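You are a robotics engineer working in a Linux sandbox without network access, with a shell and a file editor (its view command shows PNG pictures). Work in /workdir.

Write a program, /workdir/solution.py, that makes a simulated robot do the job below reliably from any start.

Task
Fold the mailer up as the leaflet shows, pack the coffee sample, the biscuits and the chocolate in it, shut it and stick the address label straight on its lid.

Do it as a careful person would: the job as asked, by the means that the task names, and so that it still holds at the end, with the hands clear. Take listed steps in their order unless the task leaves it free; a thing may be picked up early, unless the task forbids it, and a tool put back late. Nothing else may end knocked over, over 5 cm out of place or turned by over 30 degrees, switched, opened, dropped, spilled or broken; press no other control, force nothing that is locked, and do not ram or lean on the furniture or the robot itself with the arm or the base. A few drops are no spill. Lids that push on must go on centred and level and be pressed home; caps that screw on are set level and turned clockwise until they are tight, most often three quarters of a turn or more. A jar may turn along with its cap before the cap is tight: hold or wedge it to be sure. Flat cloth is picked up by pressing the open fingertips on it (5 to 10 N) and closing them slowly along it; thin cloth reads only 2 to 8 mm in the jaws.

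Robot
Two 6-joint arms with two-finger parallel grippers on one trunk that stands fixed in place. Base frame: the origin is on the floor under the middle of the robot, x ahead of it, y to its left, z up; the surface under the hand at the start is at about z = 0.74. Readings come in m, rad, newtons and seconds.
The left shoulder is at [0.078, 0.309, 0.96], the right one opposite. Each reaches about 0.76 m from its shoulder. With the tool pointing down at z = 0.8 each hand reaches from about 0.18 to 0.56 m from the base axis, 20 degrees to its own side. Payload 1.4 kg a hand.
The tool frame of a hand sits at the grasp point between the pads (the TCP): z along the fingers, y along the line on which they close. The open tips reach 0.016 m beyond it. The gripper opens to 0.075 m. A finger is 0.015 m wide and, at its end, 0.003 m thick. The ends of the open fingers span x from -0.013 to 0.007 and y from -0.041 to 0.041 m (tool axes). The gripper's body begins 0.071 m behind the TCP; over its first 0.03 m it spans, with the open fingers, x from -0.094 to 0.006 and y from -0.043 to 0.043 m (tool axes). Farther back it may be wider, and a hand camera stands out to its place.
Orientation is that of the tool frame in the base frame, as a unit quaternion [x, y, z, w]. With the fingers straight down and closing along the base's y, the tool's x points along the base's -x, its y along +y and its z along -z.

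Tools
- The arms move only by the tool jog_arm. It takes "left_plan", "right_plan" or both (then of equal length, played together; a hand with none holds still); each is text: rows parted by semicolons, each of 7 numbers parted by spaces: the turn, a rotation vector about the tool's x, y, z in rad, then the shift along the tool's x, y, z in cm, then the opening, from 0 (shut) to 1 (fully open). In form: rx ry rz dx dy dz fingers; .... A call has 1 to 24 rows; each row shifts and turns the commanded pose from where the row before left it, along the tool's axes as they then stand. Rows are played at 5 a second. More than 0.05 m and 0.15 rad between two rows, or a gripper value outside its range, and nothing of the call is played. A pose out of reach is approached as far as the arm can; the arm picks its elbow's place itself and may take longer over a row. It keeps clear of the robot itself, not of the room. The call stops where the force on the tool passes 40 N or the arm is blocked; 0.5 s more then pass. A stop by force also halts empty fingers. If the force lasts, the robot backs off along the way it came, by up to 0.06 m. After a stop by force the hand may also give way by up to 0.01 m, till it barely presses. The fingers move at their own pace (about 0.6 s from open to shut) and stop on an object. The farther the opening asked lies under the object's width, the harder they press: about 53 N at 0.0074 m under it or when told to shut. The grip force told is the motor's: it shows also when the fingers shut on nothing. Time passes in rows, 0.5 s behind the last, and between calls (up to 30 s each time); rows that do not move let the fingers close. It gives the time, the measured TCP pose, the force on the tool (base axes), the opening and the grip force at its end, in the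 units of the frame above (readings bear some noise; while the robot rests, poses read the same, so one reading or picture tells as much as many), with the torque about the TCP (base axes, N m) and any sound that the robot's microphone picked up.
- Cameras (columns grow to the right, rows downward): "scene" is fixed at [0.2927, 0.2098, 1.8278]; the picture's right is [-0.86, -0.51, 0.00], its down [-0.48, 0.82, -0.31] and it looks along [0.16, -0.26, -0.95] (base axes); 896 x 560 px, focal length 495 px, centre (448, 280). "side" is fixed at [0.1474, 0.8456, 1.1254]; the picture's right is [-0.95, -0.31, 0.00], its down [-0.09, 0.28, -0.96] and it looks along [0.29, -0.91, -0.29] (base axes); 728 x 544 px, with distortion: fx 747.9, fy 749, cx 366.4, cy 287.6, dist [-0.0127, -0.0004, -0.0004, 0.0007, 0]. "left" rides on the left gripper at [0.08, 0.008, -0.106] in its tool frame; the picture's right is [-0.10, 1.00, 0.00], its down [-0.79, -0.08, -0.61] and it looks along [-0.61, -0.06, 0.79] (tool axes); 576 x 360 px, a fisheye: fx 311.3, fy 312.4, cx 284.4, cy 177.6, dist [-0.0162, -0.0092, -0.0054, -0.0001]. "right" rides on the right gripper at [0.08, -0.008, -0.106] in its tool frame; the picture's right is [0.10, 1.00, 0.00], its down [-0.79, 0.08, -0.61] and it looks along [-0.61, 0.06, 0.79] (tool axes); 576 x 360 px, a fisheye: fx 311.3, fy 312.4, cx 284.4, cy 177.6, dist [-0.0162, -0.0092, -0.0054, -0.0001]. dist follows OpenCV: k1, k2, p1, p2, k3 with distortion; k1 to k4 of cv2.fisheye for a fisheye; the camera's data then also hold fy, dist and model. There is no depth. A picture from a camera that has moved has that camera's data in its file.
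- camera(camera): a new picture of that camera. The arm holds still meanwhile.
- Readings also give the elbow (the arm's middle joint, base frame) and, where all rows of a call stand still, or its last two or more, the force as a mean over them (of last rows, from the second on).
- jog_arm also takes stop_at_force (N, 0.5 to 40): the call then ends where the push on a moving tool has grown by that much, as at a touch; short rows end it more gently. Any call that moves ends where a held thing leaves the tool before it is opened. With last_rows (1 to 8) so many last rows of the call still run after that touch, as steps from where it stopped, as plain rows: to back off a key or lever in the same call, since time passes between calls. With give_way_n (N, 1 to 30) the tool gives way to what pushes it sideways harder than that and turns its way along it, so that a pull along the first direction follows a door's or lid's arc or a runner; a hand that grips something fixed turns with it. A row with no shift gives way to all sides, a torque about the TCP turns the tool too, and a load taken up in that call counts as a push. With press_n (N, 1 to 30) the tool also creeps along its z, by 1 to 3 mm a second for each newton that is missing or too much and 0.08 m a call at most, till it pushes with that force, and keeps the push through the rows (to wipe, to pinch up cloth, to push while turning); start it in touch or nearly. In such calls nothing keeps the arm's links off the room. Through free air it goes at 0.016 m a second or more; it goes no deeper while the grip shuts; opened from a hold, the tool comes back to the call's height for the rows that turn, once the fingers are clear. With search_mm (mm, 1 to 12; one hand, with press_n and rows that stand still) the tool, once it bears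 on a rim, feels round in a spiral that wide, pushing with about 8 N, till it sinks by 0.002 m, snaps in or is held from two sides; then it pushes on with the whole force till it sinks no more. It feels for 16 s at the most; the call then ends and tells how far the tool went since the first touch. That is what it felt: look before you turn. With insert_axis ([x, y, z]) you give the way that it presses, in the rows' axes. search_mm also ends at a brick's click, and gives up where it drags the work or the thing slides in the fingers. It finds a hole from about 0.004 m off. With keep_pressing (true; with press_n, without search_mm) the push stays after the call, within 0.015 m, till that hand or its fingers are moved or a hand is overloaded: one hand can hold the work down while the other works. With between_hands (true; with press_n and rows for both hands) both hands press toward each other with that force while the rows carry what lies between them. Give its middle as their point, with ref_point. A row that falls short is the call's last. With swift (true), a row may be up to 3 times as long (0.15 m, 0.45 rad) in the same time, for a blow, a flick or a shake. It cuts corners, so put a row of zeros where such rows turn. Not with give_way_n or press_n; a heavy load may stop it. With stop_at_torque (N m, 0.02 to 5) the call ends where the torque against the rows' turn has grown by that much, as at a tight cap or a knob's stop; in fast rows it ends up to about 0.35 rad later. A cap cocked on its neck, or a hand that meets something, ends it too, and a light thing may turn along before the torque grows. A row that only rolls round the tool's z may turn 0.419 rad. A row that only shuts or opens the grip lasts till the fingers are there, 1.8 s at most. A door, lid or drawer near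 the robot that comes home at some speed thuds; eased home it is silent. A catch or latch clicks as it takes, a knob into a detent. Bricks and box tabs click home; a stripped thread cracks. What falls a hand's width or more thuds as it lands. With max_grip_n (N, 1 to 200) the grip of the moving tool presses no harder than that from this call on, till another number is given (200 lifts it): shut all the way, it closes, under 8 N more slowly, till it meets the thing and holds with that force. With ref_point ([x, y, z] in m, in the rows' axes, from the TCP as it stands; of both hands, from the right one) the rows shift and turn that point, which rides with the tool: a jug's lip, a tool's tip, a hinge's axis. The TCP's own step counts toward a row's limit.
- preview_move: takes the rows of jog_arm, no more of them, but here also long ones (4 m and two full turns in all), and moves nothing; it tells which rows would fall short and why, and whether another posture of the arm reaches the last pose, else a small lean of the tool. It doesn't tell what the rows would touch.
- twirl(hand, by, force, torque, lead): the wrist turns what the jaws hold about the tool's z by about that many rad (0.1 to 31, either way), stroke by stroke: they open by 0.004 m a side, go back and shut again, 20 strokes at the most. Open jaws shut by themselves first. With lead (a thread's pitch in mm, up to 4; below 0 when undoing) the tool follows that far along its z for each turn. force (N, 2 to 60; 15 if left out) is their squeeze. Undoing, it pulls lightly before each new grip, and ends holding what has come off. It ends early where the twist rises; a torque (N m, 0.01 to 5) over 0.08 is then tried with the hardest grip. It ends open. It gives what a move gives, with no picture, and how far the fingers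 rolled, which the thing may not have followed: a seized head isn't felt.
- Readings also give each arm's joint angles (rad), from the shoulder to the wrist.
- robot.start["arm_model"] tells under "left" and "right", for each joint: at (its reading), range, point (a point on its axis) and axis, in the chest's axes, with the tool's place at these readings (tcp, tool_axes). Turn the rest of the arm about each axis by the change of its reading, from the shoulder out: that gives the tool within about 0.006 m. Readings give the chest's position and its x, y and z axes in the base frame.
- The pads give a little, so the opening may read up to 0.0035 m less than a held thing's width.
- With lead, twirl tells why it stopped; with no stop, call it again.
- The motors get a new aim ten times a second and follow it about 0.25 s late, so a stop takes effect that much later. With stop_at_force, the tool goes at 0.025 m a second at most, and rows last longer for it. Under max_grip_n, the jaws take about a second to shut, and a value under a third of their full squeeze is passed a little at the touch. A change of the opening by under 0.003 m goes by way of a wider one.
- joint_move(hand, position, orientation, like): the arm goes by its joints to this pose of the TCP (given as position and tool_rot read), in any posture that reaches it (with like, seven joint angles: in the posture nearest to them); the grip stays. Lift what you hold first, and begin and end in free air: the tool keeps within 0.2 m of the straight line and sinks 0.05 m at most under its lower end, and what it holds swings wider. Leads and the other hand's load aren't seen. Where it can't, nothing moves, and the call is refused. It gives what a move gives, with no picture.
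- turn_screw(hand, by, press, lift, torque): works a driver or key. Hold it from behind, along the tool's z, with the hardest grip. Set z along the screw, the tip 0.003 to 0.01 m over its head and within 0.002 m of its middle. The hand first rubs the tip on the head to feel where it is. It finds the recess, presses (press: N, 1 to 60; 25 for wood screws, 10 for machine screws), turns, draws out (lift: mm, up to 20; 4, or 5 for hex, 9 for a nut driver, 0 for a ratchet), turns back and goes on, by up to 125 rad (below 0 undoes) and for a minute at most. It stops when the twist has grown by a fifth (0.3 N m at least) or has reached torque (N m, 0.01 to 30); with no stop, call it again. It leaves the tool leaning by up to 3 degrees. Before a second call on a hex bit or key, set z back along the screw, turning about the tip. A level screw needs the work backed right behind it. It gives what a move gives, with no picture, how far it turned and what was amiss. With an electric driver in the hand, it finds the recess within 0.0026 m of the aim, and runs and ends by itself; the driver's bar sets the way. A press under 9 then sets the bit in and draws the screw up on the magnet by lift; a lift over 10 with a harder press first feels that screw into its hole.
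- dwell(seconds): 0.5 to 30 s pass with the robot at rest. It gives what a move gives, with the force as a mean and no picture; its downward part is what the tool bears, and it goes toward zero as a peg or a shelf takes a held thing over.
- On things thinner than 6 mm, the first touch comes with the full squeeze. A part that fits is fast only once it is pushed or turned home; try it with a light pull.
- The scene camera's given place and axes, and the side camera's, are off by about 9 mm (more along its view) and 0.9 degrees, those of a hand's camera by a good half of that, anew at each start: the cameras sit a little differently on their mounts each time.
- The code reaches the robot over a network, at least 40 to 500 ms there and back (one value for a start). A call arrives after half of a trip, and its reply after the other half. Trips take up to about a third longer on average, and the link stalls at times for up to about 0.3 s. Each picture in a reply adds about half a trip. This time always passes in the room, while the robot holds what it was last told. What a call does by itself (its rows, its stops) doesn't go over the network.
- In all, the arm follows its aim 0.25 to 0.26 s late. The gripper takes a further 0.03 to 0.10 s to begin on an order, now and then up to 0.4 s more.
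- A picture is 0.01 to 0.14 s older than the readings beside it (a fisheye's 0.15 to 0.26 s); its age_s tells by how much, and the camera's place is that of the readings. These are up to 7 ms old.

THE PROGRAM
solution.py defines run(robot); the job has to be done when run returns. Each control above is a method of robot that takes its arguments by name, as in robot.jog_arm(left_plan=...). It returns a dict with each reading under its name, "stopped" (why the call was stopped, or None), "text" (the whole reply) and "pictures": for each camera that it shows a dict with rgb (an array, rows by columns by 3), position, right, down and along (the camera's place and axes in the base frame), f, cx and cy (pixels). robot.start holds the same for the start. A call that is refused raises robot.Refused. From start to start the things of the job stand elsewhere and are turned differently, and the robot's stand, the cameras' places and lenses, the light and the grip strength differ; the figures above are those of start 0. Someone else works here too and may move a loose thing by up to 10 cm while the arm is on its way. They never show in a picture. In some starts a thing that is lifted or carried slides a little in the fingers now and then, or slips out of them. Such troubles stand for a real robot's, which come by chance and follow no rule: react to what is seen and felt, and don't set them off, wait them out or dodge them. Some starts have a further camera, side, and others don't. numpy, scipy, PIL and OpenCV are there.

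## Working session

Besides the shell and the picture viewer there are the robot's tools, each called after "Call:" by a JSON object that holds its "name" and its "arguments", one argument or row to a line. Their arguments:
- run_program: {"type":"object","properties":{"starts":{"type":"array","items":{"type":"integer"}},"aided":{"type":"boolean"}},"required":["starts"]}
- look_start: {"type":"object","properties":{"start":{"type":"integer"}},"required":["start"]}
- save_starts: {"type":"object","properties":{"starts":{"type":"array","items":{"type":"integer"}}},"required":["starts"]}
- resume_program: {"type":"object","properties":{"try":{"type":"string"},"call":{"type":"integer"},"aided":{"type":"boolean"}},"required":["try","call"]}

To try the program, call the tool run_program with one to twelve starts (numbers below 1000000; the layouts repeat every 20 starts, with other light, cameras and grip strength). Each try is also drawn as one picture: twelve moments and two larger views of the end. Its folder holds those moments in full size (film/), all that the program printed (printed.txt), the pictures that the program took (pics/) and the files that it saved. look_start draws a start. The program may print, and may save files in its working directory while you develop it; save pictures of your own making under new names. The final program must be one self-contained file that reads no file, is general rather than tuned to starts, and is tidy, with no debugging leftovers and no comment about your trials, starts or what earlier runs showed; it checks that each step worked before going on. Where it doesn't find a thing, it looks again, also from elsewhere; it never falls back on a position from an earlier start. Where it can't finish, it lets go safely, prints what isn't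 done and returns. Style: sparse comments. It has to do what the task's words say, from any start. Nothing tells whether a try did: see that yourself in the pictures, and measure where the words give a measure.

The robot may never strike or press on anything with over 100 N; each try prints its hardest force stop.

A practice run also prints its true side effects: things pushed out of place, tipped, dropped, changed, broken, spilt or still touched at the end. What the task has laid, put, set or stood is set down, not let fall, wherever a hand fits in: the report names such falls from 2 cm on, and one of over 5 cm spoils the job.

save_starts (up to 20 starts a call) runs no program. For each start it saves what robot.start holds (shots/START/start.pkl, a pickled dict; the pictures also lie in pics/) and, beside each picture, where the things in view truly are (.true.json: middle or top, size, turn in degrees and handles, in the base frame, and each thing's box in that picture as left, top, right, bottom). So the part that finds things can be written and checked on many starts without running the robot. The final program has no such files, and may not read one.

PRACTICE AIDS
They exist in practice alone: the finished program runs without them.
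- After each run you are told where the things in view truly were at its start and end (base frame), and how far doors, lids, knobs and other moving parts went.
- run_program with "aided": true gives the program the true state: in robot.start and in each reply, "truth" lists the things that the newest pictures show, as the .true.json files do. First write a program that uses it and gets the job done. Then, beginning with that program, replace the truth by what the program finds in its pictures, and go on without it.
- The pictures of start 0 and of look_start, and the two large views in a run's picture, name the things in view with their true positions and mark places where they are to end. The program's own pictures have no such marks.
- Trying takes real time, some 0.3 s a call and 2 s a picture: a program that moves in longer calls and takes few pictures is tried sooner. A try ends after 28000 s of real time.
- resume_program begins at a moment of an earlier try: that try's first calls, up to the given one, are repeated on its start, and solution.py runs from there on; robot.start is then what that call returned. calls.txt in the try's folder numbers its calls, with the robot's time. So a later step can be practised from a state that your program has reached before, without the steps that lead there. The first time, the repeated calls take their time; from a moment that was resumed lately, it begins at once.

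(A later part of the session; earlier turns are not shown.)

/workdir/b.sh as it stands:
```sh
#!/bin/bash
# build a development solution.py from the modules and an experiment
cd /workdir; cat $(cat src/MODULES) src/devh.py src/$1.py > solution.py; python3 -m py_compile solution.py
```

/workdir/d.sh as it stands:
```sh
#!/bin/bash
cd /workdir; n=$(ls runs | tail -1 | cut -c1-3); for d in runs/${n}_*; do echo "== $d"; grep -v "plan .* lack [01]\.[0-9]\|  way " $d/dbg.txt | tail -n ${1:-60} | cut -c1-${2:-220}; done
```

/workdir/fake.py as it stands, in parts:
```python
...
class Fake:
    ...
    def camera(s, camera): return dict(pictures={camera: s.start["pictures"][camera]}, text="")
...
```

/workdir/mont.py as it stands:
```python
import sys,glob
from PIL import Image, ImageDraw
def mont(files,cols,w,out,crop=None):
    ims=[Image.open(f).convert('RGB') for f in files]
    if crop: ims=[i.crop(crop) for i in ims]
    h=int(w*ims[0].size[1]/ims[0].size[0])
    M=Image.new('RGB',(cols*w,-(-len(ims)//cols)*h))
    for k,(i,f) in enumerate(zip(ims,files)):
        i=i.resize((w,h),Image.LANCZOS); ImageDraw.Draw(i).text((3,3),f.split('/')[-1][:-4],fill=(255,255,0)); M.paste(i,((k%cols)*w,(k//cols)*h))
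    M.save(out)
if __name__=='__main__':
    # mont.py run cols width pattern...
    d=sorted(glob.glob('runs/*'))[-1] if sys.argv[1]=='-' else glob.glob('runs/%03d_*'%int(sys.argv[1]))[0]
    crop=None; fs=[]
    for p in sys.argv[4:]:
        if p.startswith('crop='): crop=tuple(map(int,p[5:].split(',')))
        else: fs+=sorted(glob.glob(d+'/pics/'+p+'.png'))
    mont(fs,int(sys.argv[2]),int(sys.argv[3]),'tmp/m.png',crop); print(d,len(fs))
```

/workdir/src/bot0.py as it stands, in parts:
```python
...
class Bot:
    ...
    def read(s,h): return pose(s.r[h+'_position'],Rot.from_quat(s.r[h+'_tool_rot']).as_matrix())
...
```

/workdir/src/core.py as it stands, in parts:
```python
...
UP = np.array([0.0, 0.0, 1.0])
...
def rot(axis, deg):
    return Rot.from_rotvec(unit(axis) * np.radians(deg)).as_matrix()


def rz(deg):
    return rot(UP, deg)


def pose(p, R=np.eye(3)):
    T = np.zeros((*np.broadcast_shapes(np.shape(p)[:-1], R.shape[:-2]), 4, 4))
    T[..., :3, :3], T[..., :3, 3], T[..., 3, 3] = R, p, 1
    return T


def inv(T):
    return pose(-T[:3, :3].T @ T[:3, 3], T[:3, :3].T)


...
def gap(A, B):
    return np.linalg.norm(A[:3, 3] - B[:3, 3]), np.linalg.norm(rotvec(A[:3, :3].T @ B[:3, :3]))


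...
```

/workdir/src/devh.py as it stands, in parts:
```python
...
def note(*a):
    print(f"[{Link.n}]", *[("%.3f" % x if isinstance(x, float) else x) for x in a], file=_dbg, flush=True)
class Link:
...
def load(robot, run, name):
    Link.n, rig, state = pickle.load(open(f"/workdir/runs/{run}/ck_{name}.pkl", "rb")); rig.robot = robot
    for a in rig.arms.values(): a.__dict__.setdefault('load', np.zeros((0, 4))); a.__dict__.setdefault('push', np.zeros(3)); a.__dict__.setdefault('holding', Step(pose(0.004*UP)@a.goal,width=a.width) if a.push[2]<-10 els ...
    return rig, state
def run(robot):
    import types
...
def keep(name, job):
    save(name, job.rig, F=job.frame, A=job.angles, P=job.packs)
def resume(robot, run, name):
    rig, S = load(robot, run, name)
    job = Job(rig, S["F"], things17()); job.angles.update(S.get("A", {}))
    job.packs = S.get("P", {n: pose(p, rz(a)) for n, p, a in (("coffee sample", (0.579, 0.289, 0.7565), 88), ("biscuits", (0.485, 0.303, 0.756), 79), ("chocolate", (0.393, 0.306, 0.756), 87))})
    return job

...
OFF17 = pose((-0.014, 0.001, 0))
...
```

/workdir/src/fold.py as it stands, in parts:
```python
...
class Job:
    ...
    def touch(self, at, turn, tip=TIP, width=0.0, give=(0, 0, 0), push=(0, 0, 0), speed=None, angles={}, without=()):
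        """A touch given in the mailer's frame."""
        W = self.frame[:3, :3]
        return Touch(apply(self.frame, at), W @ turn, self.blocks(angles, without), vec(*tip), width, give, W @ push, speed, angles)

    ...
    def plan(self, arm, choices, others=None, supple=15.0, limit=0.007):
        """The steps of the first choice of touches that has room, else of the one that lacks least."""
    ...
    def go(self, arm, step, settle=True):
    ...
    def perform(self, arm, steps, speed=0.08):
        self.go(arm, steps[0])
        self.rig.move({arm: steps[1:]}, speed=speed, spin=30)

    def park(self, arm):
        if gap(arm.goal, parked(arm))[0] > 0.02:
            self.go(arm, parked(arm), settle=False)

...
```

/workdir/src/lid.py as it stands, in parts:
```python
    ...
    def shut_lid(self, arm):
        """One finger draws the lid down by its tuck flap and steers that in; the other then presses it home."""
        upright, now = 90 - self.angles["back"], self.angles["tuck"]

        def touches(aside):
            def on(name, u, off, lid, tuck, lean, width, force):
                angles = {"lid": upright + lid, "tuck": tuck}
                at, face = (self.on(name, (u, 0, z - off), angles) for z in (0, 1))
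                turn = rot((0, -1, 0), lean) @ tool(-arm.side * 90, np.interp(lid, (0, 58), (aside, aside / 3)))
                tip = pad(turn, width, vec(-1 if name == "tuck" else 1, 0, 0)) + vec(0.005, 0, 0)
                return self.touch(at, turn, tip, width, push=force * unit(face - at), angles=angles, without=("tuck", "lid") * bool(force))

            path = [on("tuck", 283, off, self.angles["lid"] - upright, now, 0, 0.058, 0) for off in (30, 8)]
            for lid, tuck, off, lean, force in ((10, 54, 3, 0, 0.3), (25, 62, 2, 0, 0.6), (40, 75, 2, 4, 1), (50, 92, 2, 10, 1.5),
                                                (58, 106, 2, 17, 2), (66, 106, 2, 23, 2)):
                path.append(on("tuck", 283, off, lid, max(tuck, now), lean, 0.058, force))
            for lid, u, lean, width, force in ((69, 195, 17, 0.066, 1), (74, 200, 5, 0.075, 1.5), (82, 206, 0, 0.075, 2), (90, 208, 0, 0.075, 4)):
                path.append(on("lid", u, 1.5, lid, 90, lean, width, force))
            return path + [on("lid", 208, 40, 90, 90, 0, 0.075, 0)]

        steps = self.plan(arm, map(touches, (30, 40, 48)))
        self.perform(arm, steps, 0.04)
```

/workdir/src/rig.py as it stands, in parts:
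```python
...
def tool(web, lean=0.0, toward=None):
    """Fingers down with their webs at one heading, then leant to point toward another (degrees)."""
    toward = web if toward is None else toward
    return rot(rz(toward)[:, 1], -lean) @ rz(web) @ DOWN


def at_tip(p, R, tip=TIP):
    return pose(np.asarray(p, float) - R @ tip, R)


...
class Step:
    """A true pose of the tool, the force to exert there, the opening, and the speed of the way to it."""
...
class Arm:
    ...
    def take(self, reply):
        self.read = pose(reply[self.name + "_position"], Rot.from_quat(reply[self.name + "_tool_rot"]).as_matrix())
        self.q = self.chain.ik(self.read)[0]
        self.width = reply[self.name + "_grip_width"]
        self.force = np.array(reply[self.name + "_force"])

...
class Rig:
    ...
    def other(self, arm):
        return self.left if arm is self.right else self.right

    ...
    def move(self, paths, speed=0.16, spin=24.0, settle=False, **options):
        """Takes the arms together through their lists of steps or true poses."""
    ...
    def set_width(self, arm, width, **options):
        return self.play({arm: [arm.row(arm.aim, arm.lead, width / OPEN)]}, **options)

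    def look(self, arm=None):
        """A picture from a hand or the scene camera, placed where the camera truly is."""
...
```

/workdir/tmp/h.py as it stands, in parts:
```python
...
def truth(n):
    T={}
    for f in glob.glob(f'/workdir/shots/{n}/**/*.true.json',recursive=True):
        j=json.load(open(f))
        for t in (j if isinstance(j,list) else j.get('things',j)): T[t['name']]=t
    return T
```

Call:
{"name": "resume_program", "arguments": {
  "try": "065_start17",
  "call": 732,
  "aided": true
}}

```text
start 17: the program ran to its end; ended at 1051 s after 68 calls; force stops 0; side effects: none; picture: runs/067_start17/film.png
truly, at the start (base frame, m): mailer middle [0.341, -0.033, 0.741], turned -101.0 degrees; coffee sample middle [0.593, 0.288, 0.756], turned 88.0 degrees; mailer inside top [0.345, -0.034, 0.743], turned -101.0 degrees; biscuits middle [0.499, 0.302, 0.756], turned 79.0 degrees; chocolate middle [0.407, 0.305, 0.756], turned 87.0 degrees; address label middle [0.436, -0.362, 0.815], turned -101.0 degrees; mailer right outer wall middle [0.317, -0.16, 0.741], turned to -0.0 degrees (shut 90.0, open 0.0); mailer right wall top middle [0.309, -0.198, 0.741], turned to 0.0 degrees (shut 90.0, open 0.0); mailer right front ear middle [0.228, -0.13, 0.741], turned to -0.0 degrees (shut 90.0, open 0.0); mailer right back ear middle [0.41, -0.165, 0.741], turned to 0.0 degrees (shut 90.0, open 0.0); mailer front wall middle [0.249, -0.015, 0.741], turned to 0.0 degrees (shut 90.0, open 0.0); mailer back wall middle [0.434, -0.051, 0.741], turned to -0.0 degrees (shut 90.0, open 0.0); mailer right inner wall middle [0.302, -0.235, 0.741], turned to 0.0 degrees (shut 90.0, open 0.0); mailer right lid wing middle [0.504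, -0.176, 0.741], turned to 0.0 degrees (shut 90.0, open 0.0); mailer left outer wall middle [0.366, 0.093, 0.741], turned to -0.0 degrees (shut 90.0, open 0.0); mailer lid middle [0.525, -0.069, 0.741], turned to -0.0 degrees (shut 90.0, open 0.0)
truly, at the end (base frame, m): mailer middle [0.294, -0.052, 0.741], turned -92.0 degrees; coffee sample middle [0.29, -0.044, 0.783], turned -91.0 degrees; mailer inside top [0.298, -0.052, 0.743], turned -92.0 degrees; biscuits middle [0.291, -0.044, 0.767], turned -93.0 degrees; chocolate middle [0.29, -0.046, 0.751], turned -93.0 degrees; address label middle [0.436, -0.362, 0.815], turned -101.0 degrees; label feeder middle [0.476, -0.37, 0.777], turned -101.0 degrees; mailer right lid wing middle [0.325, -0.13, 0.865], turned to 102.6 degrees (shut 90.0, open 0.0); mailer right wall top middle [0.291, -0.142, 0.813], turned to 80.6 degrees (shut 90.0, open 0.0); mailer right outer wall middle [0.291, -0.146, 0.777], turned to 89.6 degrees (shut 90.0, open 0.0); mailer right back ear middle [0.327, -0.144, 0.778], turned to 89.6 degrees (shut 90.0, open 0.0); mailer right inner wall middle [0.291, -0.139, 0.779], turned to 98.7 degrees (shut 90.0, open 0.0); mailer right front ear middle [0.255, -0.141, 0.778], turned to 89.5 degrees (shut 90.0, open 0.0); gift goods board middle [0.499, 0.298, 0.744], turned 84.0 degrees; mailer tuck flap middle [0.317, -0.053, 0.942], turned to 51.0 degrees (shut 90.0, open 0.0); green t-shirt middle [0.503, 0.583, 0.784]
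truly, parts that move: mailer right outer wall turns from 90 (shut) to 0 (open) degrees: -0 at the start, -0 to 89.6 on the way, 89.6 at the end; mailer right wall top turns from 90 (shut) to 0 (open) degrees: 0 at the start, 0 to 80.6 on the way, 80.6 at the end; mailer right front ear turns from 90 (shut) to 0 (open) degrees: -0 at the start, -0 to 89.5 on the way, 89.5 at the end; mailer right back ear turns from 90 (shut) to 0 (open) degrees: 0 at the start, 0 to 89.6 on the way, 89.6 at the end; mailer front wall turns from 90 (shut) to 0 (open) degrees: 0 at the start, 0 to 84.6 on the way, 84.6 at the end; mailer back wall turns from 90 (shut) to 0 (open) degrees: -0 at the start, -0 to 83.4 on the way, 83.4 at the end; mailer right inner wall turns from 90 (shut) to 0 (open) degrees: 0 at the start, 0 to 98.7 on the way, 98.7 at the end; mailer right lid wing turns from 90 (shut) to 0 (open) degrees: 0 at the start, 0 to 102.9 on the way, 102.6 at the end
```

```bash
cd /workdir; ./d.sh 30 200;  python3 mont.py - 5 280 '*side' crop=250,140,550,420
```

```text
== runs/067_start17
[748] 0 [-1.1, 45.8, 83.3, None] [0.379, -0.043, 0.741] -101.0 t0 l tip [ 84.1  -3.4 188.3] miss [ -5.2   0.7 -34.8] F [ 9.4 -4.7  2.4] w 58.2
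[752] 1 [4.4, 45.5, 83.3, None] [0.352, -0.043, 0.741] -101.0 t0 l tip [ 45.1  -5.1 178. ] miss [  2.5  -0.6 -28.3] F [ 6.  -2.6  1.2] w 58.3
[756] 2 [6.7, 46.5, 83.3, None] [0.324, -0.043, 0.741] -98.0 t0 l tip [ 11.4  -3.  156.3] miss [  2.2   2.  -24.5] F [ 5.7 -2.9  1.4] w 58.3
[760] 3 [11.5, 60.6, 83.4, None] [0.319, -0.047, 0.741] -95.0 t0 l tip [  0.2  -5.  136.6] miss [ 13.5   0.4 -10.6] F [ 3.  -1.1  5.9] w 58.1
[764] 4 [15.3, 78.8, 83.4, None] [0.317, -0.052, 0.741] -92.0 t0 l tip [ -2.5  -4.1 115.7] miss [14.6  1.5 -5. ] F [1.  2.  9.1] w 58.8
[768] 5 [17.4, 91.9, 83.4, None] [0.317, -0.057, 0.741] -90.0 t0 l tip [  5.7  -4.4 108. ] miss [19.9  1.4  4.6] F [ 1.2  2.2 11.8] w 59.0
[772] 6 [24.1, 94.5, 83.4, None] [0.317, -0.057, 0.741] -90.0 t0 l tip [  2.7  -3.6 102.8] miss [20.2  2.2 12. ] F [-1.   2.  10.3] w 59.2
[776] 7 [26.0, 93.1, 83.4, 84.6] [0.317, -0.057, 0.742] -90.0 t0 l tip [-9.8 -2.4 95.4] miss [14.7  3.3  8.2] F [-4.5  2.9 13. ] w 66.6
[780] 8 [16.9, 92.7, 83.4, None] [0.317, -0.057, 0.742] -90.0 t0 l tip [-10.5  -3.4 101.1] miss [26.3  2.4 11.3] F [-5.2  5.4 12.9] w 74.9
[784] 9 [16.5, 92.6, 83.4, None] [0.317, -0.057, 0.743] -90.0 t2 l tip [ -9.   -4.8 102.6] miss [35.9  1.  18.2] F [-1.9  3.6 16.1] w 74.9
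[788] 10 [38.6, 91.9, 83.3, 84.6] [0.321, -0.057, 0.761] -90.0 t19 l tip [ 2.9 -4.9 96. ] miss [50.8  0.9 22.2] F [ 1.5  3.2 19.5] w 74.9
[792] 11 [19.1, 81.6, 83.3, None] [0.306, -0.055, 0.741] -93.0 t0 l tip [-25.6  -6.3 107. ] miss [22.3 -0.5 -5.3] F [2.6 0.5 3.8] w 74.9
[796] shut [0.306, -0.055, 0.741] -3.000 0 back=83 front=85 Lbackear=90 Linner=99 Louter=90 Ltop=80 Lwing=103 lid=19 Rtop=81 Rwing=103 tuck=82
[800] shut [0.294, -0.052, 0.741] -2.000 0 Rbackear=90 Rfrontear=90 Rinner=99 Router=90 Rtop=81 Rwing=103 tuck=51
[800] CHECKPOINT shut
runs/067_start17 15
```

View /workdir/tmp/m.png

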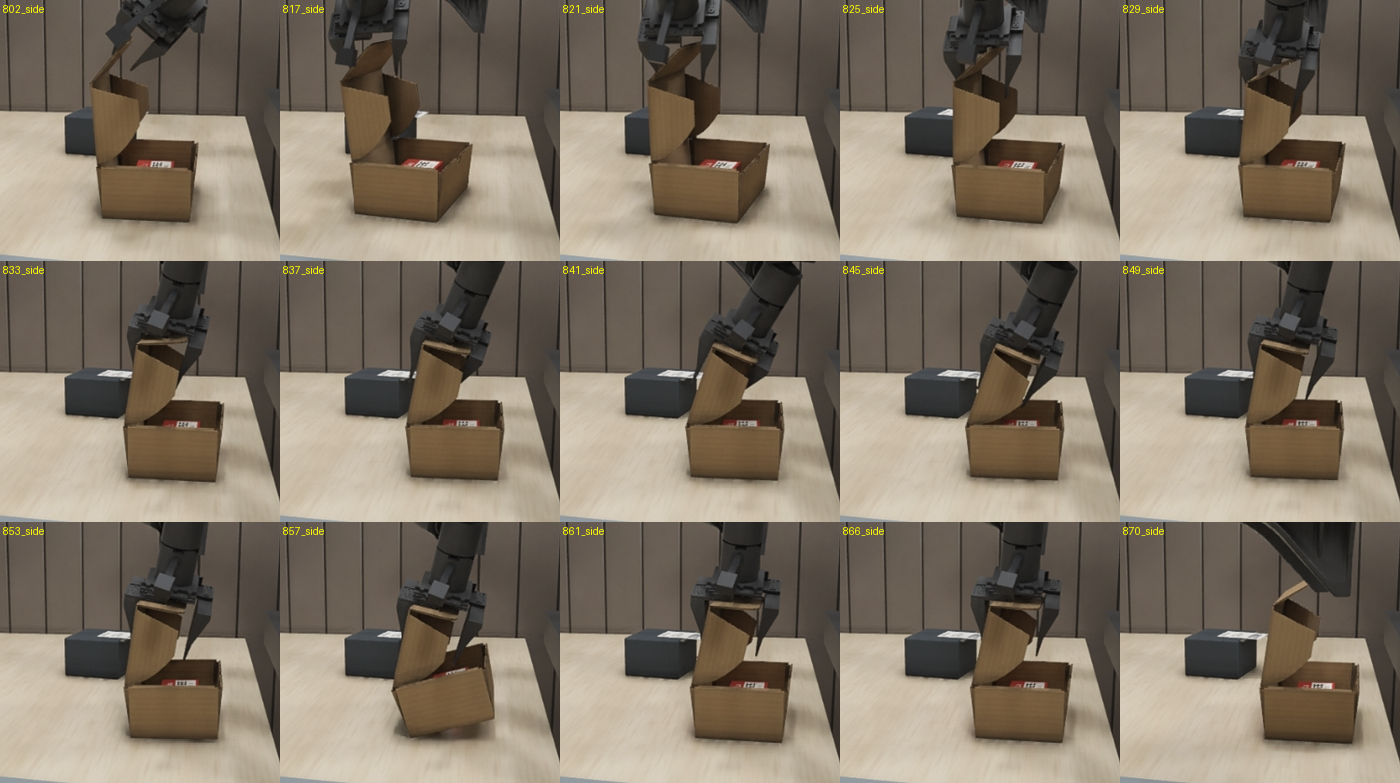

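```bash
cd /workdir; python3 - <<'E'
d=open('src/devh.py').read()
d=d.replace('''    return rig, state
''','''    for a in rig.arms.values() if not FAKE else ():
        old = a.read; a.take(robot.start)
        if gap(old, a.read)[0] > 0.004:
            note("REPLAY OFFSET", a.name, (a.read[:3, 3] - old[:3, 3]) * 1e3)
            a.sent, a.aim = a.read @ inv(old) @ a.sent, a.read @ inv(old) @ a.aim
    return rig, state
''')
open('src/devh.py','w').write(d)
E
./b.sh x2; python3 fake.py | tail -1 | cut -c1-200
```

```text
robot time 24 s, cpu 3 s
```

Call:
{"name": "resume_program", "arguments": {
  "try": "065_start17",
  "call": 732,
  "aided": true
}}

```text
start 17: the program ran to its end; ended at 1040 s after 68 calls; force stops 0; side effects: none; picture: runs/068_start17/film.png
truly, at the start (base frame, m): mailer middle [0.341, -0.033, 0.741], turned -101.0 degrees; coffee sample middle [0.593, 0.288, 0.756], turned 88.0 degrees; mailer inside top [0.345, -0.034, 0.743], turned -101.0 degrees; biscuits middle [0.499, 0.302, 0.756], turned 79.0 degrees; chocolate middle [0.407, 0.305, 0.756], turned 87.0 degrees; address label middle [0.436, -0.362, 0.815], turned -101.0 degrees; mailer right outer wall middle [0.317, -0.16, 0.741], turned to -0.0 degrees (shut 90.0, open 0.0); mailer right wall top middle [0.309, -0.198, 0.741], turned to 0.0 degrees (shut 90.0, open 0.0); mailer right front ear middle [0.228, -0.13, 0.741], turned to -0.0 degrees (shut 90.0, open 0.0); mailer right back ear middle [0.41, -0.165, 0.741], turned to 0.0 degrees (shut 90.0, open 0.0); mailer front wall middle [0.249, -0.015, 0.741], turned to 0.0 degrees (shut 90.0, open 0.0); mailer back wall middle [0.434, -0.051, 0.741], turned to -0.0 degrees (shut 90.0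, open 0.0); mailer right inner wall middle [0.302, -0.235, 0.741], turned to 0.0 degrees (shut 90.0, open 0.0); mailer right lid wing middle [0.504, -0.176, 0.741], turned to 0.0 degrees (shut 90.0, open 0.0); mailer left outer wall middle [0.366, 0.093, 0.741], turned to -0.0 degrees (shut 90.0, open 0.0); mailer lid middle [0.525, -0.069, 0.741], turned to -0.0 degrees (shut 90.0, open 0.0)
truly, at the end (base frame, m): mailer middle [0.375, -0.033, 0.741], turned -95.0 degrees; coffee sample middle [0.37, -0.025, 0.783], turned -94.0 degrees; biscuits middle [0.371, -0.025, 0.767], turned -95.0 degrees; chocolate middle [0.37, -0.026, 0.751], turned -96.0 degrees; address label middle [0.436, -0.362, 0.815], turned -101.0 degrees; label feeder middle [0.476, -0.37, 0.777], turned -101.0 degrees; mailer right wall top middle [0.368, -0.123, 0.813], turned to 80.6 degrees (shut 90.0, open 0.0); mailer right lid wing middle [0.375, -0.109, 0.828], turned to 102.7 degrees (shut 90.0, open 0.0); gift goods board middle [0.499, 0.298, 0.744], turned 84.0 degrees; green t-shirt middle [0.503, 0.583, 0.784]; mailer right front ear middle [0.332, -0.12, 0.778], turned to 89.5 degrees (shut 90.0, open 0.0); mailer right outer wall middle [0.368, -0.126, 0.777], turned to 89.6 degrees (shut 90.0, open 0.0); mailer right inner wall middle [0.368, -0.119, 0.779], turned to 98.7 degrees (shut 90.0, open 0.0); mailer tuck flap middle [0.321, -0.028, 0.884], turned to 40.2 degrees (shut 90.0, open 0.0); mailer left wall top middle [0.382, 0.057, 0.813], turned to 80.5 degrees (shut 90.0, open 0.0); mailer lid middle [0.398, -0.034, 0.848], turned to 57.3 degrees (shut 90.0, open 0.0)
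truly, parts that move: mailer right outer wall turns from 90 (shut) to 0 (open) degrees: -0 at the start, -0 to 89.6 on the way, 89.6 at the end; mailer right wall top turns from 90 (shut) to 0 (open) degrees: 0 at the start, 0 to 80.6 on the way, 80.6 at the end; mailer right front ear turns from 90 (shut) to 0 (open) degrees: -0 at the start, -0 to 89.5 on the way, 89.5 at the end; mailer right back ear turns from 90 (shut) to 0 (open) degrees: 0 at the start, 0 to 89.7 on the way, 89.7 at the end; mailer front wall turns from 90 (shut) to 0 (open) degrees: 0 at the start, 0 to 84.6 on the way, 84.6 at the end; mailer back wall turns from 90 (shut) to 0 (open) degrees: -0 at the start, -0 to 83.4 on the way, 83.4 at the end; mailer right inner wall turns from 90 (shut) to 0 (open) degrees: 0 at the start, 0 to 98.7 on the way, 98.7 at the end; mailer right lid wing turns from 90 (shut) to 0 (open) degrees: 0 at the start, 0 to 102.9 on the way, 102.7 at the end
```

```bash
cd /workdir; ./d.sh 30 200;  python3 mont.py - 5 280 '*side' crop=250,140,550,420
```

```text
== runs/068_start17
[732] REPLAY OFFSET left [ -3.8  -0.6 -21.7]
[732] REPLAY OFFSET right [ 8.3  1.2 -5.2]
[748] 0 [1.6, 44.0, 83.3, None] [0.355, -0.041, 0.741] -90.0 t0 l tip [ 90.   -4.5 218.1] miss [ 0.7 -0.5 -4.9] F [ 8.1 -2.1  2.3] w 58.2
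[752] 1 [11.9, 61.2, 83.3, None] [0.355, -0.041, 0.741] -90.0 t0 l tip [ 48.   -7.4 209.1] miss [ 5.4 -3.   2.8] F [ 6.  -2.5  2.9] w 58.2
[756] 2 [25.4, 71.6, 83.4, 84.6] [0.355, -0.041, 0.741] -90.0 t0 l tip [ 13.9  -8.3 184.5] miss [ 4.7 -3.4  3.7] F [ 5.7 -3.5  2.2] w 58.2
[760] 3 [43.4, 75.5, 83.4, 84.6] [0.355, -0.041, 0.741] -90.0 t0 l tip [-13.2  -9.1 152. ] miss [ 0.1 -3.7  4.8] F [ 3.6 -3.8  3.9] w 58.4
[764] 4 [59.1, 75.9, None, 84.6] [0.366, -0.042, 0.741] -90.0 t0 l tip [-15.7  -9.9 123.8] miss [ 1.3 -4.3  3.1] F [-3.7  3.8  3.4] w 58.7
[768] 5 [70.5, 68.4, None, 84.6] [0.383, -0.041, 0.741] -90.0 t0 l tip [-10.   -8.5 105.1] miss [ 4.2 -2.8  1.8] F [ 2.2 -3.2  3.4] w 58.7
[772] 6 [77.2, 66.6, None, 84.6] [0.385, -0.041, 0.741] -90.0 t0 l tip [-11.5  -7.9  93.1] miss [ 6.  -2.2  2.3] F [ 1.4 -3.5  1.3] w 58.3
[776] 7 [82.1, 47.2, None, 84.6] [0.384, -0.04, 0.741] -90.0 t0 l tip [-22.   -6.2  86.9] miss [ 2.5 -0.4 -0.3] F [-3.   4.6  0.3] w 66.4
[780] 8 [86.2, 45.8, None, 84.6] [0.38, -0.039, 0.741] -91.0 t0 l tip [-31.9  -5.7  87.7] miss [ 4.8  0.1 -2. ] F [-4.7  4.5  0.9] w 74.9
[784] 9 [89.2, 39.8, None, 84.6] [0.379, -0.039, 0.741] -91.0 t0 l tip [-35.4  -6.6  84.6] miss [ 9.5 -0.9  0.3] F [-2.7  5.2  2. ] w 74.9
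[788] 10 [93.7, 15.3, None, 84.6] [0.379, -0.039, 0.741] -91.0 t0 l tip [-37.2  -7.   76.8] miss [10.7 -1.3  2.9] F [0.1 1.7 8.4] w 74.9
[792] 11 [75.3, 31.2, None, 84.6] [0.373, -0.036, 0.741] -92.0 t0 l tip [-43.3  -2.9 109.3] miss [ 4.6  2.9 -3. ] F [ 1.1  0.9 -1.8] w 74.9
[796] shut [0.373, -0.036, 0.741] -2.000 0 front=85 Lfrontear=90 Ltop=80 Lwing=103 lid=75 Rfrontear=90 Rinner=99 Rtop=81 Rwing=103 tuck=31
[800] shut [0.375, -0.033, 0.741] -5.000 0 Ltop=80 lid=57 Rfrontear=90 Rinner=99 Router=90 Rtop=81 Rwing=103 tuck=40
[800] CHECKPOINT shut
runs/068_start17 15
```

View /workdir/tmp/m.png

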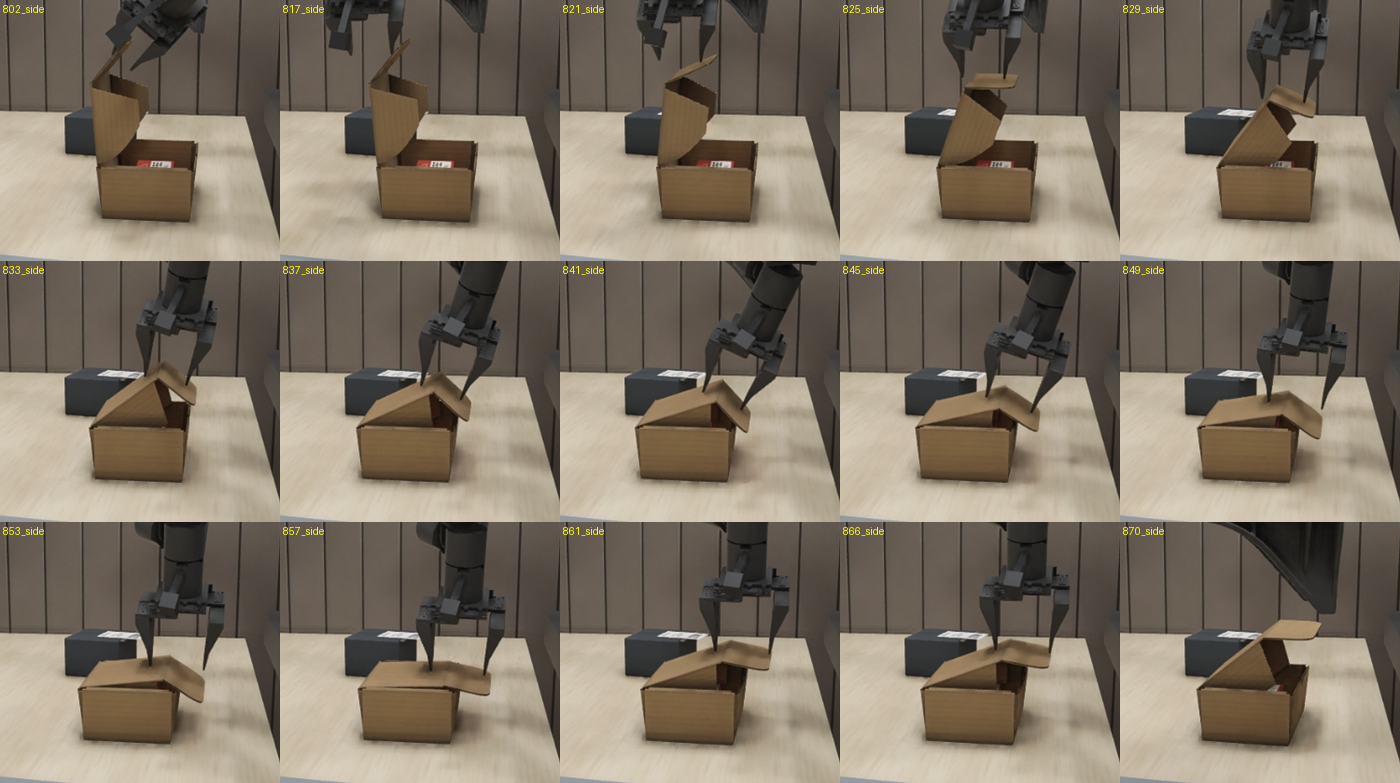

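```bash
cd /workdir; python3 - <<'E'
f=open('src/lid.py').read()
old=f[f.index("        steps = self.plan(arm, map(touches, (30, 40, 48)))"):]
new='''        steps, other = self.plan(arm, map(touches, (30, 40, 48))), self.rig.other(arm)
        half = self.planned[4].angles

        def backing(aside, lean):
            turn = rot((0, 1, 0), lean) @ tool(-other.side * 90, aside)
            return [self.touch(self.on("back", (111 + up, 0, -off)), turn, angles=half, without=("back",) * (off < 9), give=(0, 10, 15))
                    for up, off in ((15, 25), (0, 12), (0, 4))]

        stop = self.plan(other, (backing(aside, lean) for lean in (20, 12) for aside in (40, 48, 30)), steps[4:])
        self.perform(arm, steps[:5], 0.05)
        self.angles.update(half)
        self.perform(other, stop, 0.03)
        self.rig.move({arm: steps[5:-1]}, speed=0.04)
        self.rig.move({other: stop[0]})
        self.rig.move({arm: steps[-1]})
        self.angles.update(lid=upright + 90, tuck=90)
'''
f=f.replace(old,new)
open('src/lid.py','w').write(f)
E
./b.sh x2; python3 fake.py | tail -5 | cut -c1-200
```

```text
  plan left lack 0.0  choice 2
  plan right lack 0.0  choice 0
   way 3 0
robot time 29 s, cpu 2 s
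```

Call:
{"name": "resume_program", "arguments": {
  "try": "065_start17",
  "call": 732,
  "aided": true
}}

```text
start 17: the program ran to its end; ended at 1046 s after 66 calls; force stops 0; side effects: none; picture: runs/069_start17/film.png
truly, at the start (base frame, m): mailer middle [0.341, -0.033, 0.741], turned -101.0 degrees; coffee sample middle [0.593, 0.288, 0.756], turned 88.0 degrees; mailer inside top [0.345, -0.034, 0.743], turned -101.0 degrees; biscuits middle [0.499, 0.302, 0.756], turned 79.0 degrees; chocolate middle [0.407, 0.305, 0.756], turned 87.0 degrees; address label middle [0.436, -0.362, 0.815], turned -101.0 degrees; mailer right outer wall middle [0.317, -0.16, 0.741], turned to -0.0 degrees (shut 90.0, open 0.0); mailer right wall top middle [0.309, -0.198, 0.741], turned to 0.0 degrees (shut 90.0, open 0.0); mailer right front ear middle [0.228, -0.13, 0.741], turned to -0.0 degrees (shut 90.0, open 0.0); mailer right back ear middle [0.41, -0.165, 0.741], turned to 0.0 degrees (shut 90.0, open 0.0); mailer front wall middle [0.249, -0.015, 0.741], turned to 0.0 degrees (shut 90.0, open 0.0); mailer back wall middle [0.434, -0.051, 0.741], turned to -0.0 degrees (shut 90.0, open 0.0); mailer right inner wall middle [0.302, -0.235, 0.741], turned to 0.0 degrees (shut 90.0, open 0.0); mailer right lid wing middle [0.504, -0.176, 0.741], turned to 0.0 degrees (shut 90.0, open 0.0); mailer left outer wall middle [0.366, 0.093, 0.741], turned to -0.0 degrees (shut 90.0, open 0.0); mailer lid middle [0.525, -0.069, 0.741], turned to -0.0 degrees (shut 90.0, open 0.0)
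truly, at the end (base frame, m): mailer middle [0.353, -0.04, 0.741], turned -91.0 degrees; address label middle [0.436, -0.362, 0.815], turned -101.0 degrees; mailer back wall middle [0.416, -0.041, 0.777], turned to 83.4 degrees (shut 90.0, open 0.0); mailer lid middle [0.362, -0.04, 0.81], turned to 98.9 degrees (shut 90.0, open 0.0); mailer right back ear middle [0.388, -0.13, 0.778], turned to 89.6 degrees (shut 90.0, open 0.0); mailer right lid wing middle [0.363, -0.116, 0.784], turned to 102.8 degrees (shut 90.0, open 0.0); mailer right wall top middle [0.352, -0.13, 0.813], turned to 80.6 degrees (shut 90.0, open 0.0); mailer right inner wall middle [0.352, -0.126, 0.779], turned to 98.7 degrees (shut 90.0, open 0.0); mailer left back ear middle [0.39, 0.05, 0.778], turned to 89.5 degrees (shut 90.0, open 0.0); mailer left lid wing middle [0.364, 0.036, 0.784], turned to 103.0 degrees (shut 90.0, open 0.0); mailer right outer wall middle [0.352, -0.133, 0.777], turned to 89.6 degrees (shut 90.0, open 0.0); mailer left wall top middle [0.354, 0.05, 0.813], turned to 80.5 degrees (shut 90.0, open 0.0); mailer left inner wall middle [0.354, 0.047, 0.779], turned to 98.9 degrees (shut 90.0, open 0.0); mailer left outer wall middle [0.354, 0.054, 0.777], turned to 89.6 degrees (shut 90.0, open 0.0); mailer tuck flap middle [0.301, -0.039, 0.776], turned to 79.9 degrees (shut 90.0, open 0.0); mailer right front ear middle [0.316, -0.13, 0.778], turned to 89.5 degrees (shut 90.0, open 0.0)
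truly, parts that move: mailer right outer wall turns from 90 (shut) to 0 (open) degrees: -0 at the start, -0 to 89.6 on the way, 89.6 at the end; mailer right wall top turns from 90 (shut) to 0 (open) degrees: 0 at the start, 0 to 80.6 on the way, 80.6 at the end; mailer right front ear turns from 90 (shut) to 0 (open) degrees: -0 at the start, -0 to 89.5 on the way, 89.5 at the end; mailer right back ear turns from 90 (shut) to 0 (open) degrees: 0 at the start, 0 to 89.7 on the way, 89.6 at the end; mailer front wall turns from 90 (shut) to 0 (open) degrees: 0 at the start, 0 to 84.6 on the way, 84.5 at the end; mailer back wall turns from 90 (shut) to 0 (open) degrees: -0 at the start, -0 to 83.4 on the way, 83.4 at the end; mailer right inner wall turns from 90 (shut) to 0 (open) degrees: 0 at the start, 0 to 98.7 on the way, 98.7 at the end; mailer right lid wing turns from 90 (shut) to 0 (open) degrees: 0 at the start, 0 to 102.9 on the way, 102.8 at the end
```

```bash
cd /workdir; ./d.sh 30 200;  python3 mont.py - 5 280 '*side' crop=250,140,550,420
```

```text
== runs/069_start17
[732] REPLAY OFFSET left [ -3.8  -0.6 -21.7]
[732] REPLAY OFFSET right [ 8.3  1.2 -5.2]
[762] 0 [57.2, 81.8, 83.4, 84.6] [0.354, -0.041, 0.741] -90.0 t0 l tip [-21.9  -8.1 122.1] miss [-4.8 -2.4  1.4] F [-1.2 -0.3  4. ] w 58.4
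[766] 1 [68.0, 93.3, 83.4, 84.6] [0.355, -0.041, 0.741] -90.0 t0 l tip [-19.2  -7.7 100.9] miss [-5.  -1.9 -2.5] F [ 0.2 -1.8  4. ] w 58.4
[770] 2 [74.5, 94.2, 83.4, 84.6] [0.355, -0.041, 0.741] -90.0 t0 l tip [-20.7  -7.9  90.4] miss [-3.2 -2.1 -0.4] F [-0.2 -3.4  1.1] w 58.4
[774] 3 [74.9, 92.1, 83.4, 84.6] [0.356, -0.041, 0.741] -90.0 t0 l tip [-22.8  -4.6  87.9] miss [1.7 1.2 0.6] F [-5.7  5.7  2.7] w 66.5
[778] 4 [75.7, 92.0, 83.4, 84.6] [0.355, -0.041, 0.741] -91.0 t0 l tip [-27.3  -5.8  92.1] miss [ 9.5 -0.   2.3] F [-2.8  3.9  2.4] w 75.1
[782] 5 [81.6, 90.6, 83.4, 84.6] [0.355, -0.041, 0.741] -91.0 t0 l tip [-30.5  -6.4  88.7] miss [14.5 -0.6  4.3] F [-0.4  1.   3.2] w 75.1
[786] 6 [98.9, 79.9, 83.4, 84.5] [0.353, -0.04, 0.741] -91.0 t0 l tip [-36.4  -5.8  70.1] miss [11.5 -0.  -3.8] F [ 1.9 -0.8  5.7] w 75.1
[794] shut [0.353, -0.04, 0.741] -1.000 0 back=83 front=84 Lbackear=90 Ltop=80 Lwing=103 lid=99 Rinner=99 Rtop=81 Rwing=103 tuck=80
[798] shut [0.353, -0.04, 0.741] -1.000 0 back=83 Lbackear=90 Linner=99 Ltop=80 Lwing=103 lid=99 Rinner=99 Router=90 Rtop=81 Rwing=103
[798] CHECKPOINT shut
runs/069_start17 10
```

View /workdir/tmp/m.png

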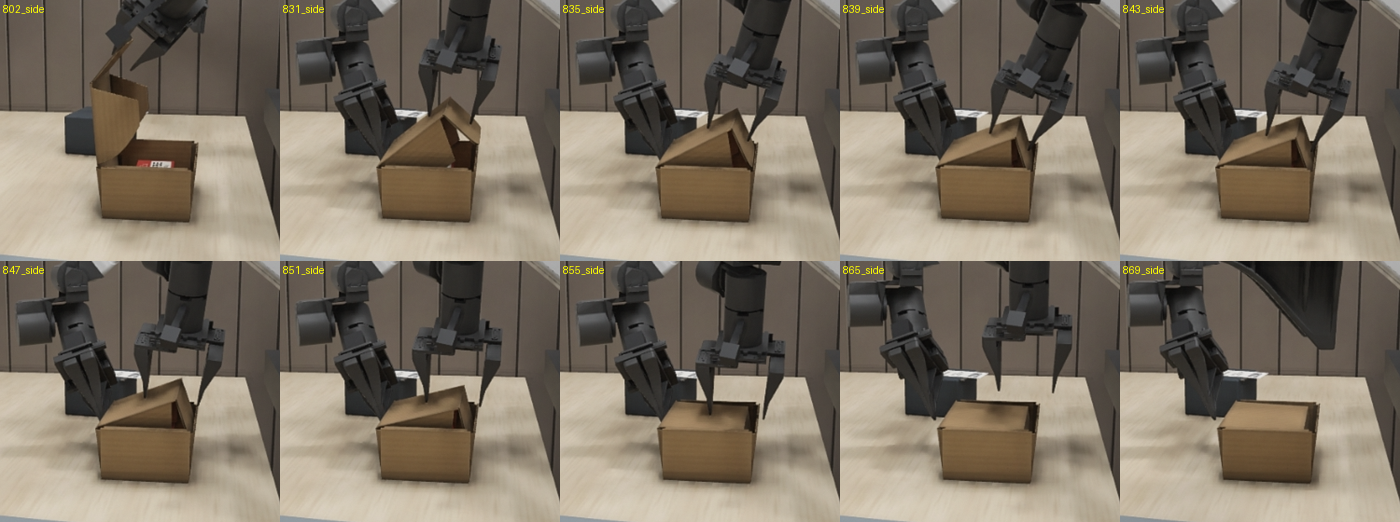

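```bash
cd /workdir; python3 - <<'E'
f=open('src/lid.py').read()
f=f.replace('''(40, 75, 2, 4, 1), (50, 92, 2, 10, 1.5),
                                                (58, 106, 2, 17, 2), (66, 106, 2, 23, 2)):''','''(40, 77, 2, 4, 1), (48, 100, 2, 12, 2),
                                                (55, 116, 2, 20, 2.5), (63, 114, 2, 27, 2.5)):''')
f=f.replace("((69, 195, 17, 0.066, 1)","((68, 195, 20, 0.062, 1)")
open('src/lid.py','w').write(f)
E
cat > src/x2.py <<'E'
def main(robot):
    job=resume(robot,'069_start17','shut'); rig=job.rig
    L,R=rig.left,rig.right
    job.park(R)
    lab=OFF17@pose((0.436,-0.362,0.815),rz(-11))
    for at,turn in (((-0.01,0,0.05),tool(0,0)),((-0.07,0,0.04),tool(0,40)),((-0.04,0.085,-0.02),tool(-50,40)),((-0.06,-0.08,-0.01),tool(45,40))):
        job.go(R,Step(lab@at_tip(at,turn),width=0.075)); rig.look(R)
    job.park(R)
    note(Link.truth.get('address label'),Link.truth.get('label feeder'))
    keep('shut',job)
E
./b.sh x2; python3 fake.py | tail -5 | cut -c1-200
```

```text
   way 3 0
   way 4 63
None None
robot time 21 s, cpu 3 s
```

Call:
{"name": "resume_program", "arguments": {
  "try": "069_start17",
  "call": 798,
  "aided": true
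}}

```text
start 17: the program ran to its end; ended at 1087 s after 36 calls; force stops 0; side effects: none; picture: runs/070_start17/film.png
truly, at the start (base frame, m): mailer middle [0.341, -0.033, 0.741], turned -101.0 degrees; coffee sample middle [0.593, 0.288, 0.756], turned 88.0 degrees; mailer inside top [0.345, -0.034, 0.743], turned -101.0 degrees; biscuits middle [0.499, 0.302, 0.756], turned 79.0 degrees; chocolate middle [0.407, 0.305, 0.756], turned 87.0 degrees; address label middle [0.436, -0.362, 0.815], turned -101.0 degrees; mailer right outer wall middle [0.317, -0.16, 0.741], turned to -0.0 degrees (shut 90.0, open 0.0); mailer right wall top middle [0.309, -0.198, 0.741], turned to 0.0 degrees (shut 90.0, open 0.0); mailer right front ear middle [0.228, -0.13, 0.741], turned to -0.0 degrees (shut 90.0, open 0.0); mailer right back ear middle [0.41, -0.165, 0.741], turned to 0.0 degrees (shut 90.0, open 0.0); mailer front wall middle [0.249, -0.015, 0.741], turned to 0.0 degrees (shut 90.0, open 0.0); mailer back wall middle [0.434, -0.051, 0.741], turned to -0.0 degrees (shut 90.0, open 0.0); mailer right inner wall middle [0.302, -0.235, 0.741], turned to 0.0 degrees (shut 90.0, open 0.0); mailer right lid wing middle [0.504, -0.176, 0.741], turned to 0.0 degrees (shut 90.0, open 0.0); mailer left outer wall middle [0.366, 0.093, 0.741], turned to -0.0 degrees (shut 90.0, open 0.0); mailer lid middle [0.525, -0.069, 0.741], turned to -0.0 degrees (shut 90.0, open 0.0)
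truly, at the end (base frame, m): mailer middle [0.353, -0.04, 0.741], turned -91.0 degrees; coffee sample middle [0.347, -0.033, 0.783], turned -89.0 degrees; mailer inside top [0.357, -0.04, 0.743], turned -91.0 degrees; biscuits middle [0.348, -0.032, 0.767], turned -91.0 degrees; chocolate middle [0.348, -0.034, 0.751], turned -91.0 degrees; address label middle [0.436, -0.362, 0.815], turned -101.0 degrees; label feeder middle [0.476, -0.37, 0.777], turned -101.0 degrees; mailer right wall top middle [0.352, -0.13, 0.813], turned to 80.6 degrees (shut 90.0, open 0.0); gift goods board middle [0.499, 0.298, 0.744], turned 84.0 degrees; green t-shirt middle [0.503, 0.583, 0.784]; mailer right front ear middle [0.316, -0.13, 0.778], turned to 89.5 degrees (shut 90.0, open 0.0); mailer right outer wall middle [0.352, -0.133, 0.777], turned to 89.6 degrees (shut 90.0, open 0.0); mailer right inner wall middle [0.352, -0.126, 0.779], turned to 98.7 degrees (shut 90.0, open 0.0); mailer right back ear middle [0.388, -0.13, 0.778], turned to 89.6 degrees (shut 90.0, open 0.0); mailer right lid wing middle [0.363, -0.116, 0.784], turned to 102.8 degrees (shut 90.0, open 0.0); mailer left wall top middle [0.354, 0.05, 0.813], turned to 80.5 degrees (shut 90.0, open 0.0)
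truly, parts that move: mailer right outer wall turns from 90 (shut) to 0 (open) degrees: -0 at the start, -0 to 89.6 on the way, 89.6 at the end; mailer right wall top turns from 90 (shut) to 0 (open) degrees: 0 at the start, 0 to 80.6 on the way, 80.6 at the end; mailer right front ear turns from 90 (shut) to 0 (open) degrees: -0 at the start, -0 to 89.5 on the way, 89.5 at the end; mailer right back ear turns from 90 (shut) to 0 (open) degrees: 0 at the start, 0 to 89.7 on the way, 89.6 at the end; mailer front wall turns from 90 (shut) to 0 (open) degrees: 0 at the start, 0 to 84.6 on the way, 84.5 at the end; mailer back wall turns from 90 (shut) to 0 (open) degrees: -0 at the start, -0 to 83.4 on the way, 83.4 at the end; mailer right inner wall turns from 90 (shut) to 0 (open) degrees: 0 at the start, 0 to 98.7 on the way, 98.7 at the end; mailer right lid wing turns from 90 (shut) to 0 (open) degrees: 0 at the start, 0 to 102.9 on the way, 102.8 at the end
```

```bash
cd /workdir; ./d.sh 4 600;  python3 mont.py - 2 700 '*right'
```

```text
== runs/070_start17
[834] {'name': 'address label', 'centre': [0.436, -0.362, 0.815], 'size': [0.06, 0.085, 0.0], 'yaw': -101.0, 'tilt': 0, 'foot_top_z': [0.814, 0.816]} {'name': 'label feeder', 'centre': [0.476, -0.37, 0.777], 'size': [0.12, 0.118, 0.075], 'yaw': -101.0, 'tilt': 0, 'foot_top_z': [0.74, 0.815]}
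[834] CHECKPOINT shut
runs/070_start17 4
```

View /workdir/tmp/m.png

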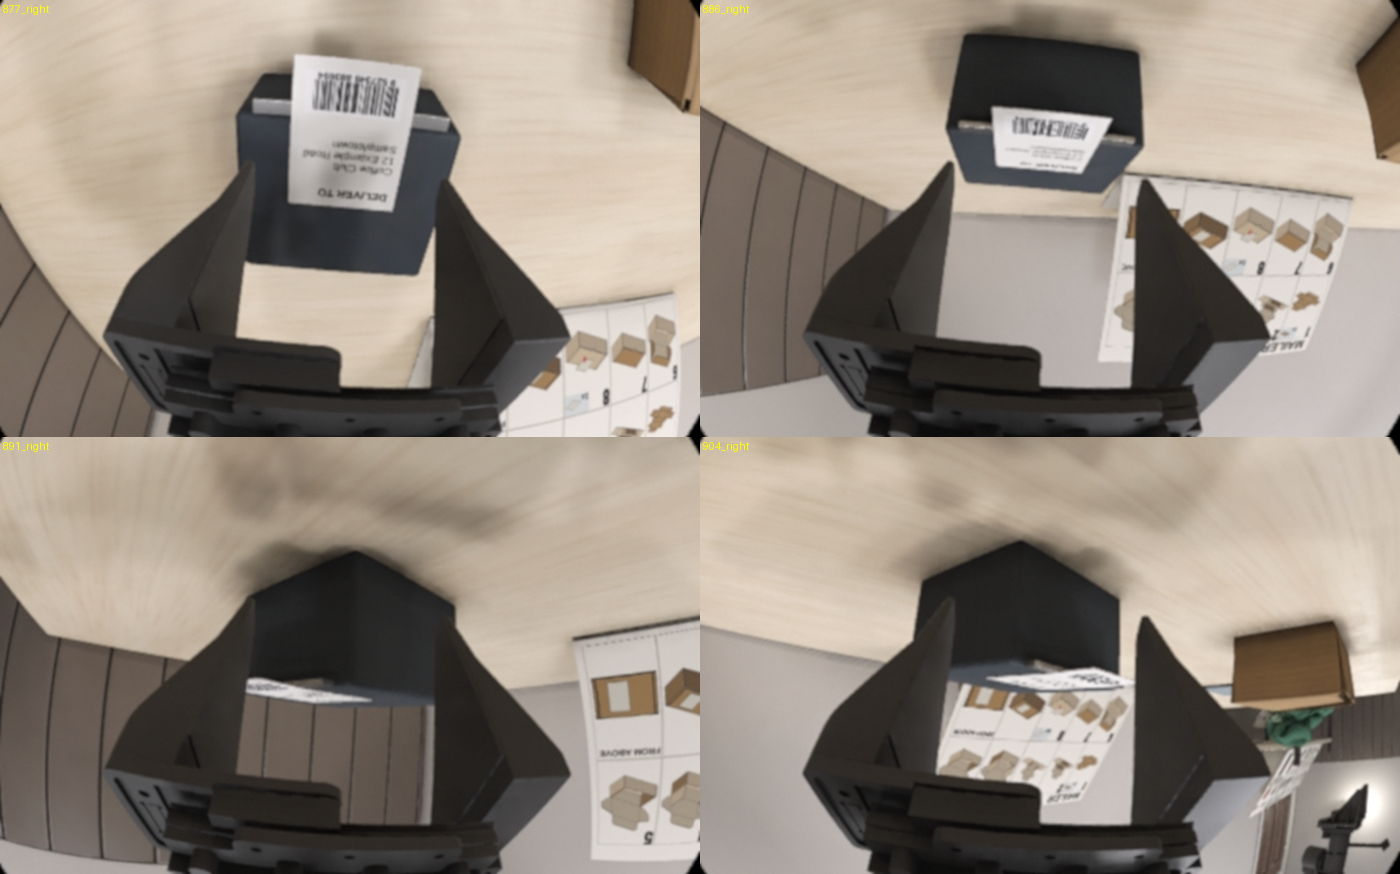

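```bash
cd /workdir; cat > src/x2.py <<'E'
def lb(rig,label):
    rig.robot.camera(camera='right'); rig.robot.camera(camera='side'); t=Link.truth.get('address label'); note(label, t, 'w %.1f'%(rig.right.width*1e3), Link.last['right_grasp_force'] if not FAKE else '')
def main(robot):
    job=resume(robot,'069_start17','shut'); rig=job.rig
    L,R=rig.left,rig.right
    job.park(R)
    lab=OFF17@pose((0.436,-0.362,0.815),rz(-11))
    T=lab@at_tip((-0.034,0,-0.005),tool(0,15))
    job.go(R,Step(pose(0.04*UP)@T,width=0.075))
    rig.move({R:T},speed=0.04,settle=True); lb(rig,'down')
    rig.set_width(R,0.062); lb(rig,'62')
    rig.set_width(R,0.055,max_grip_n=4); lb(rig,'55')
    for z in (0.01,0.03,0.06):
        rig.move({R:pose(z*UP)@T},speed=0.02); lb(rig,'up')
E
./b.sh x2; python3 fake.py | tail -1 | cut -c1-200
```

```text
robot time 14 s, cpu 1 s
```

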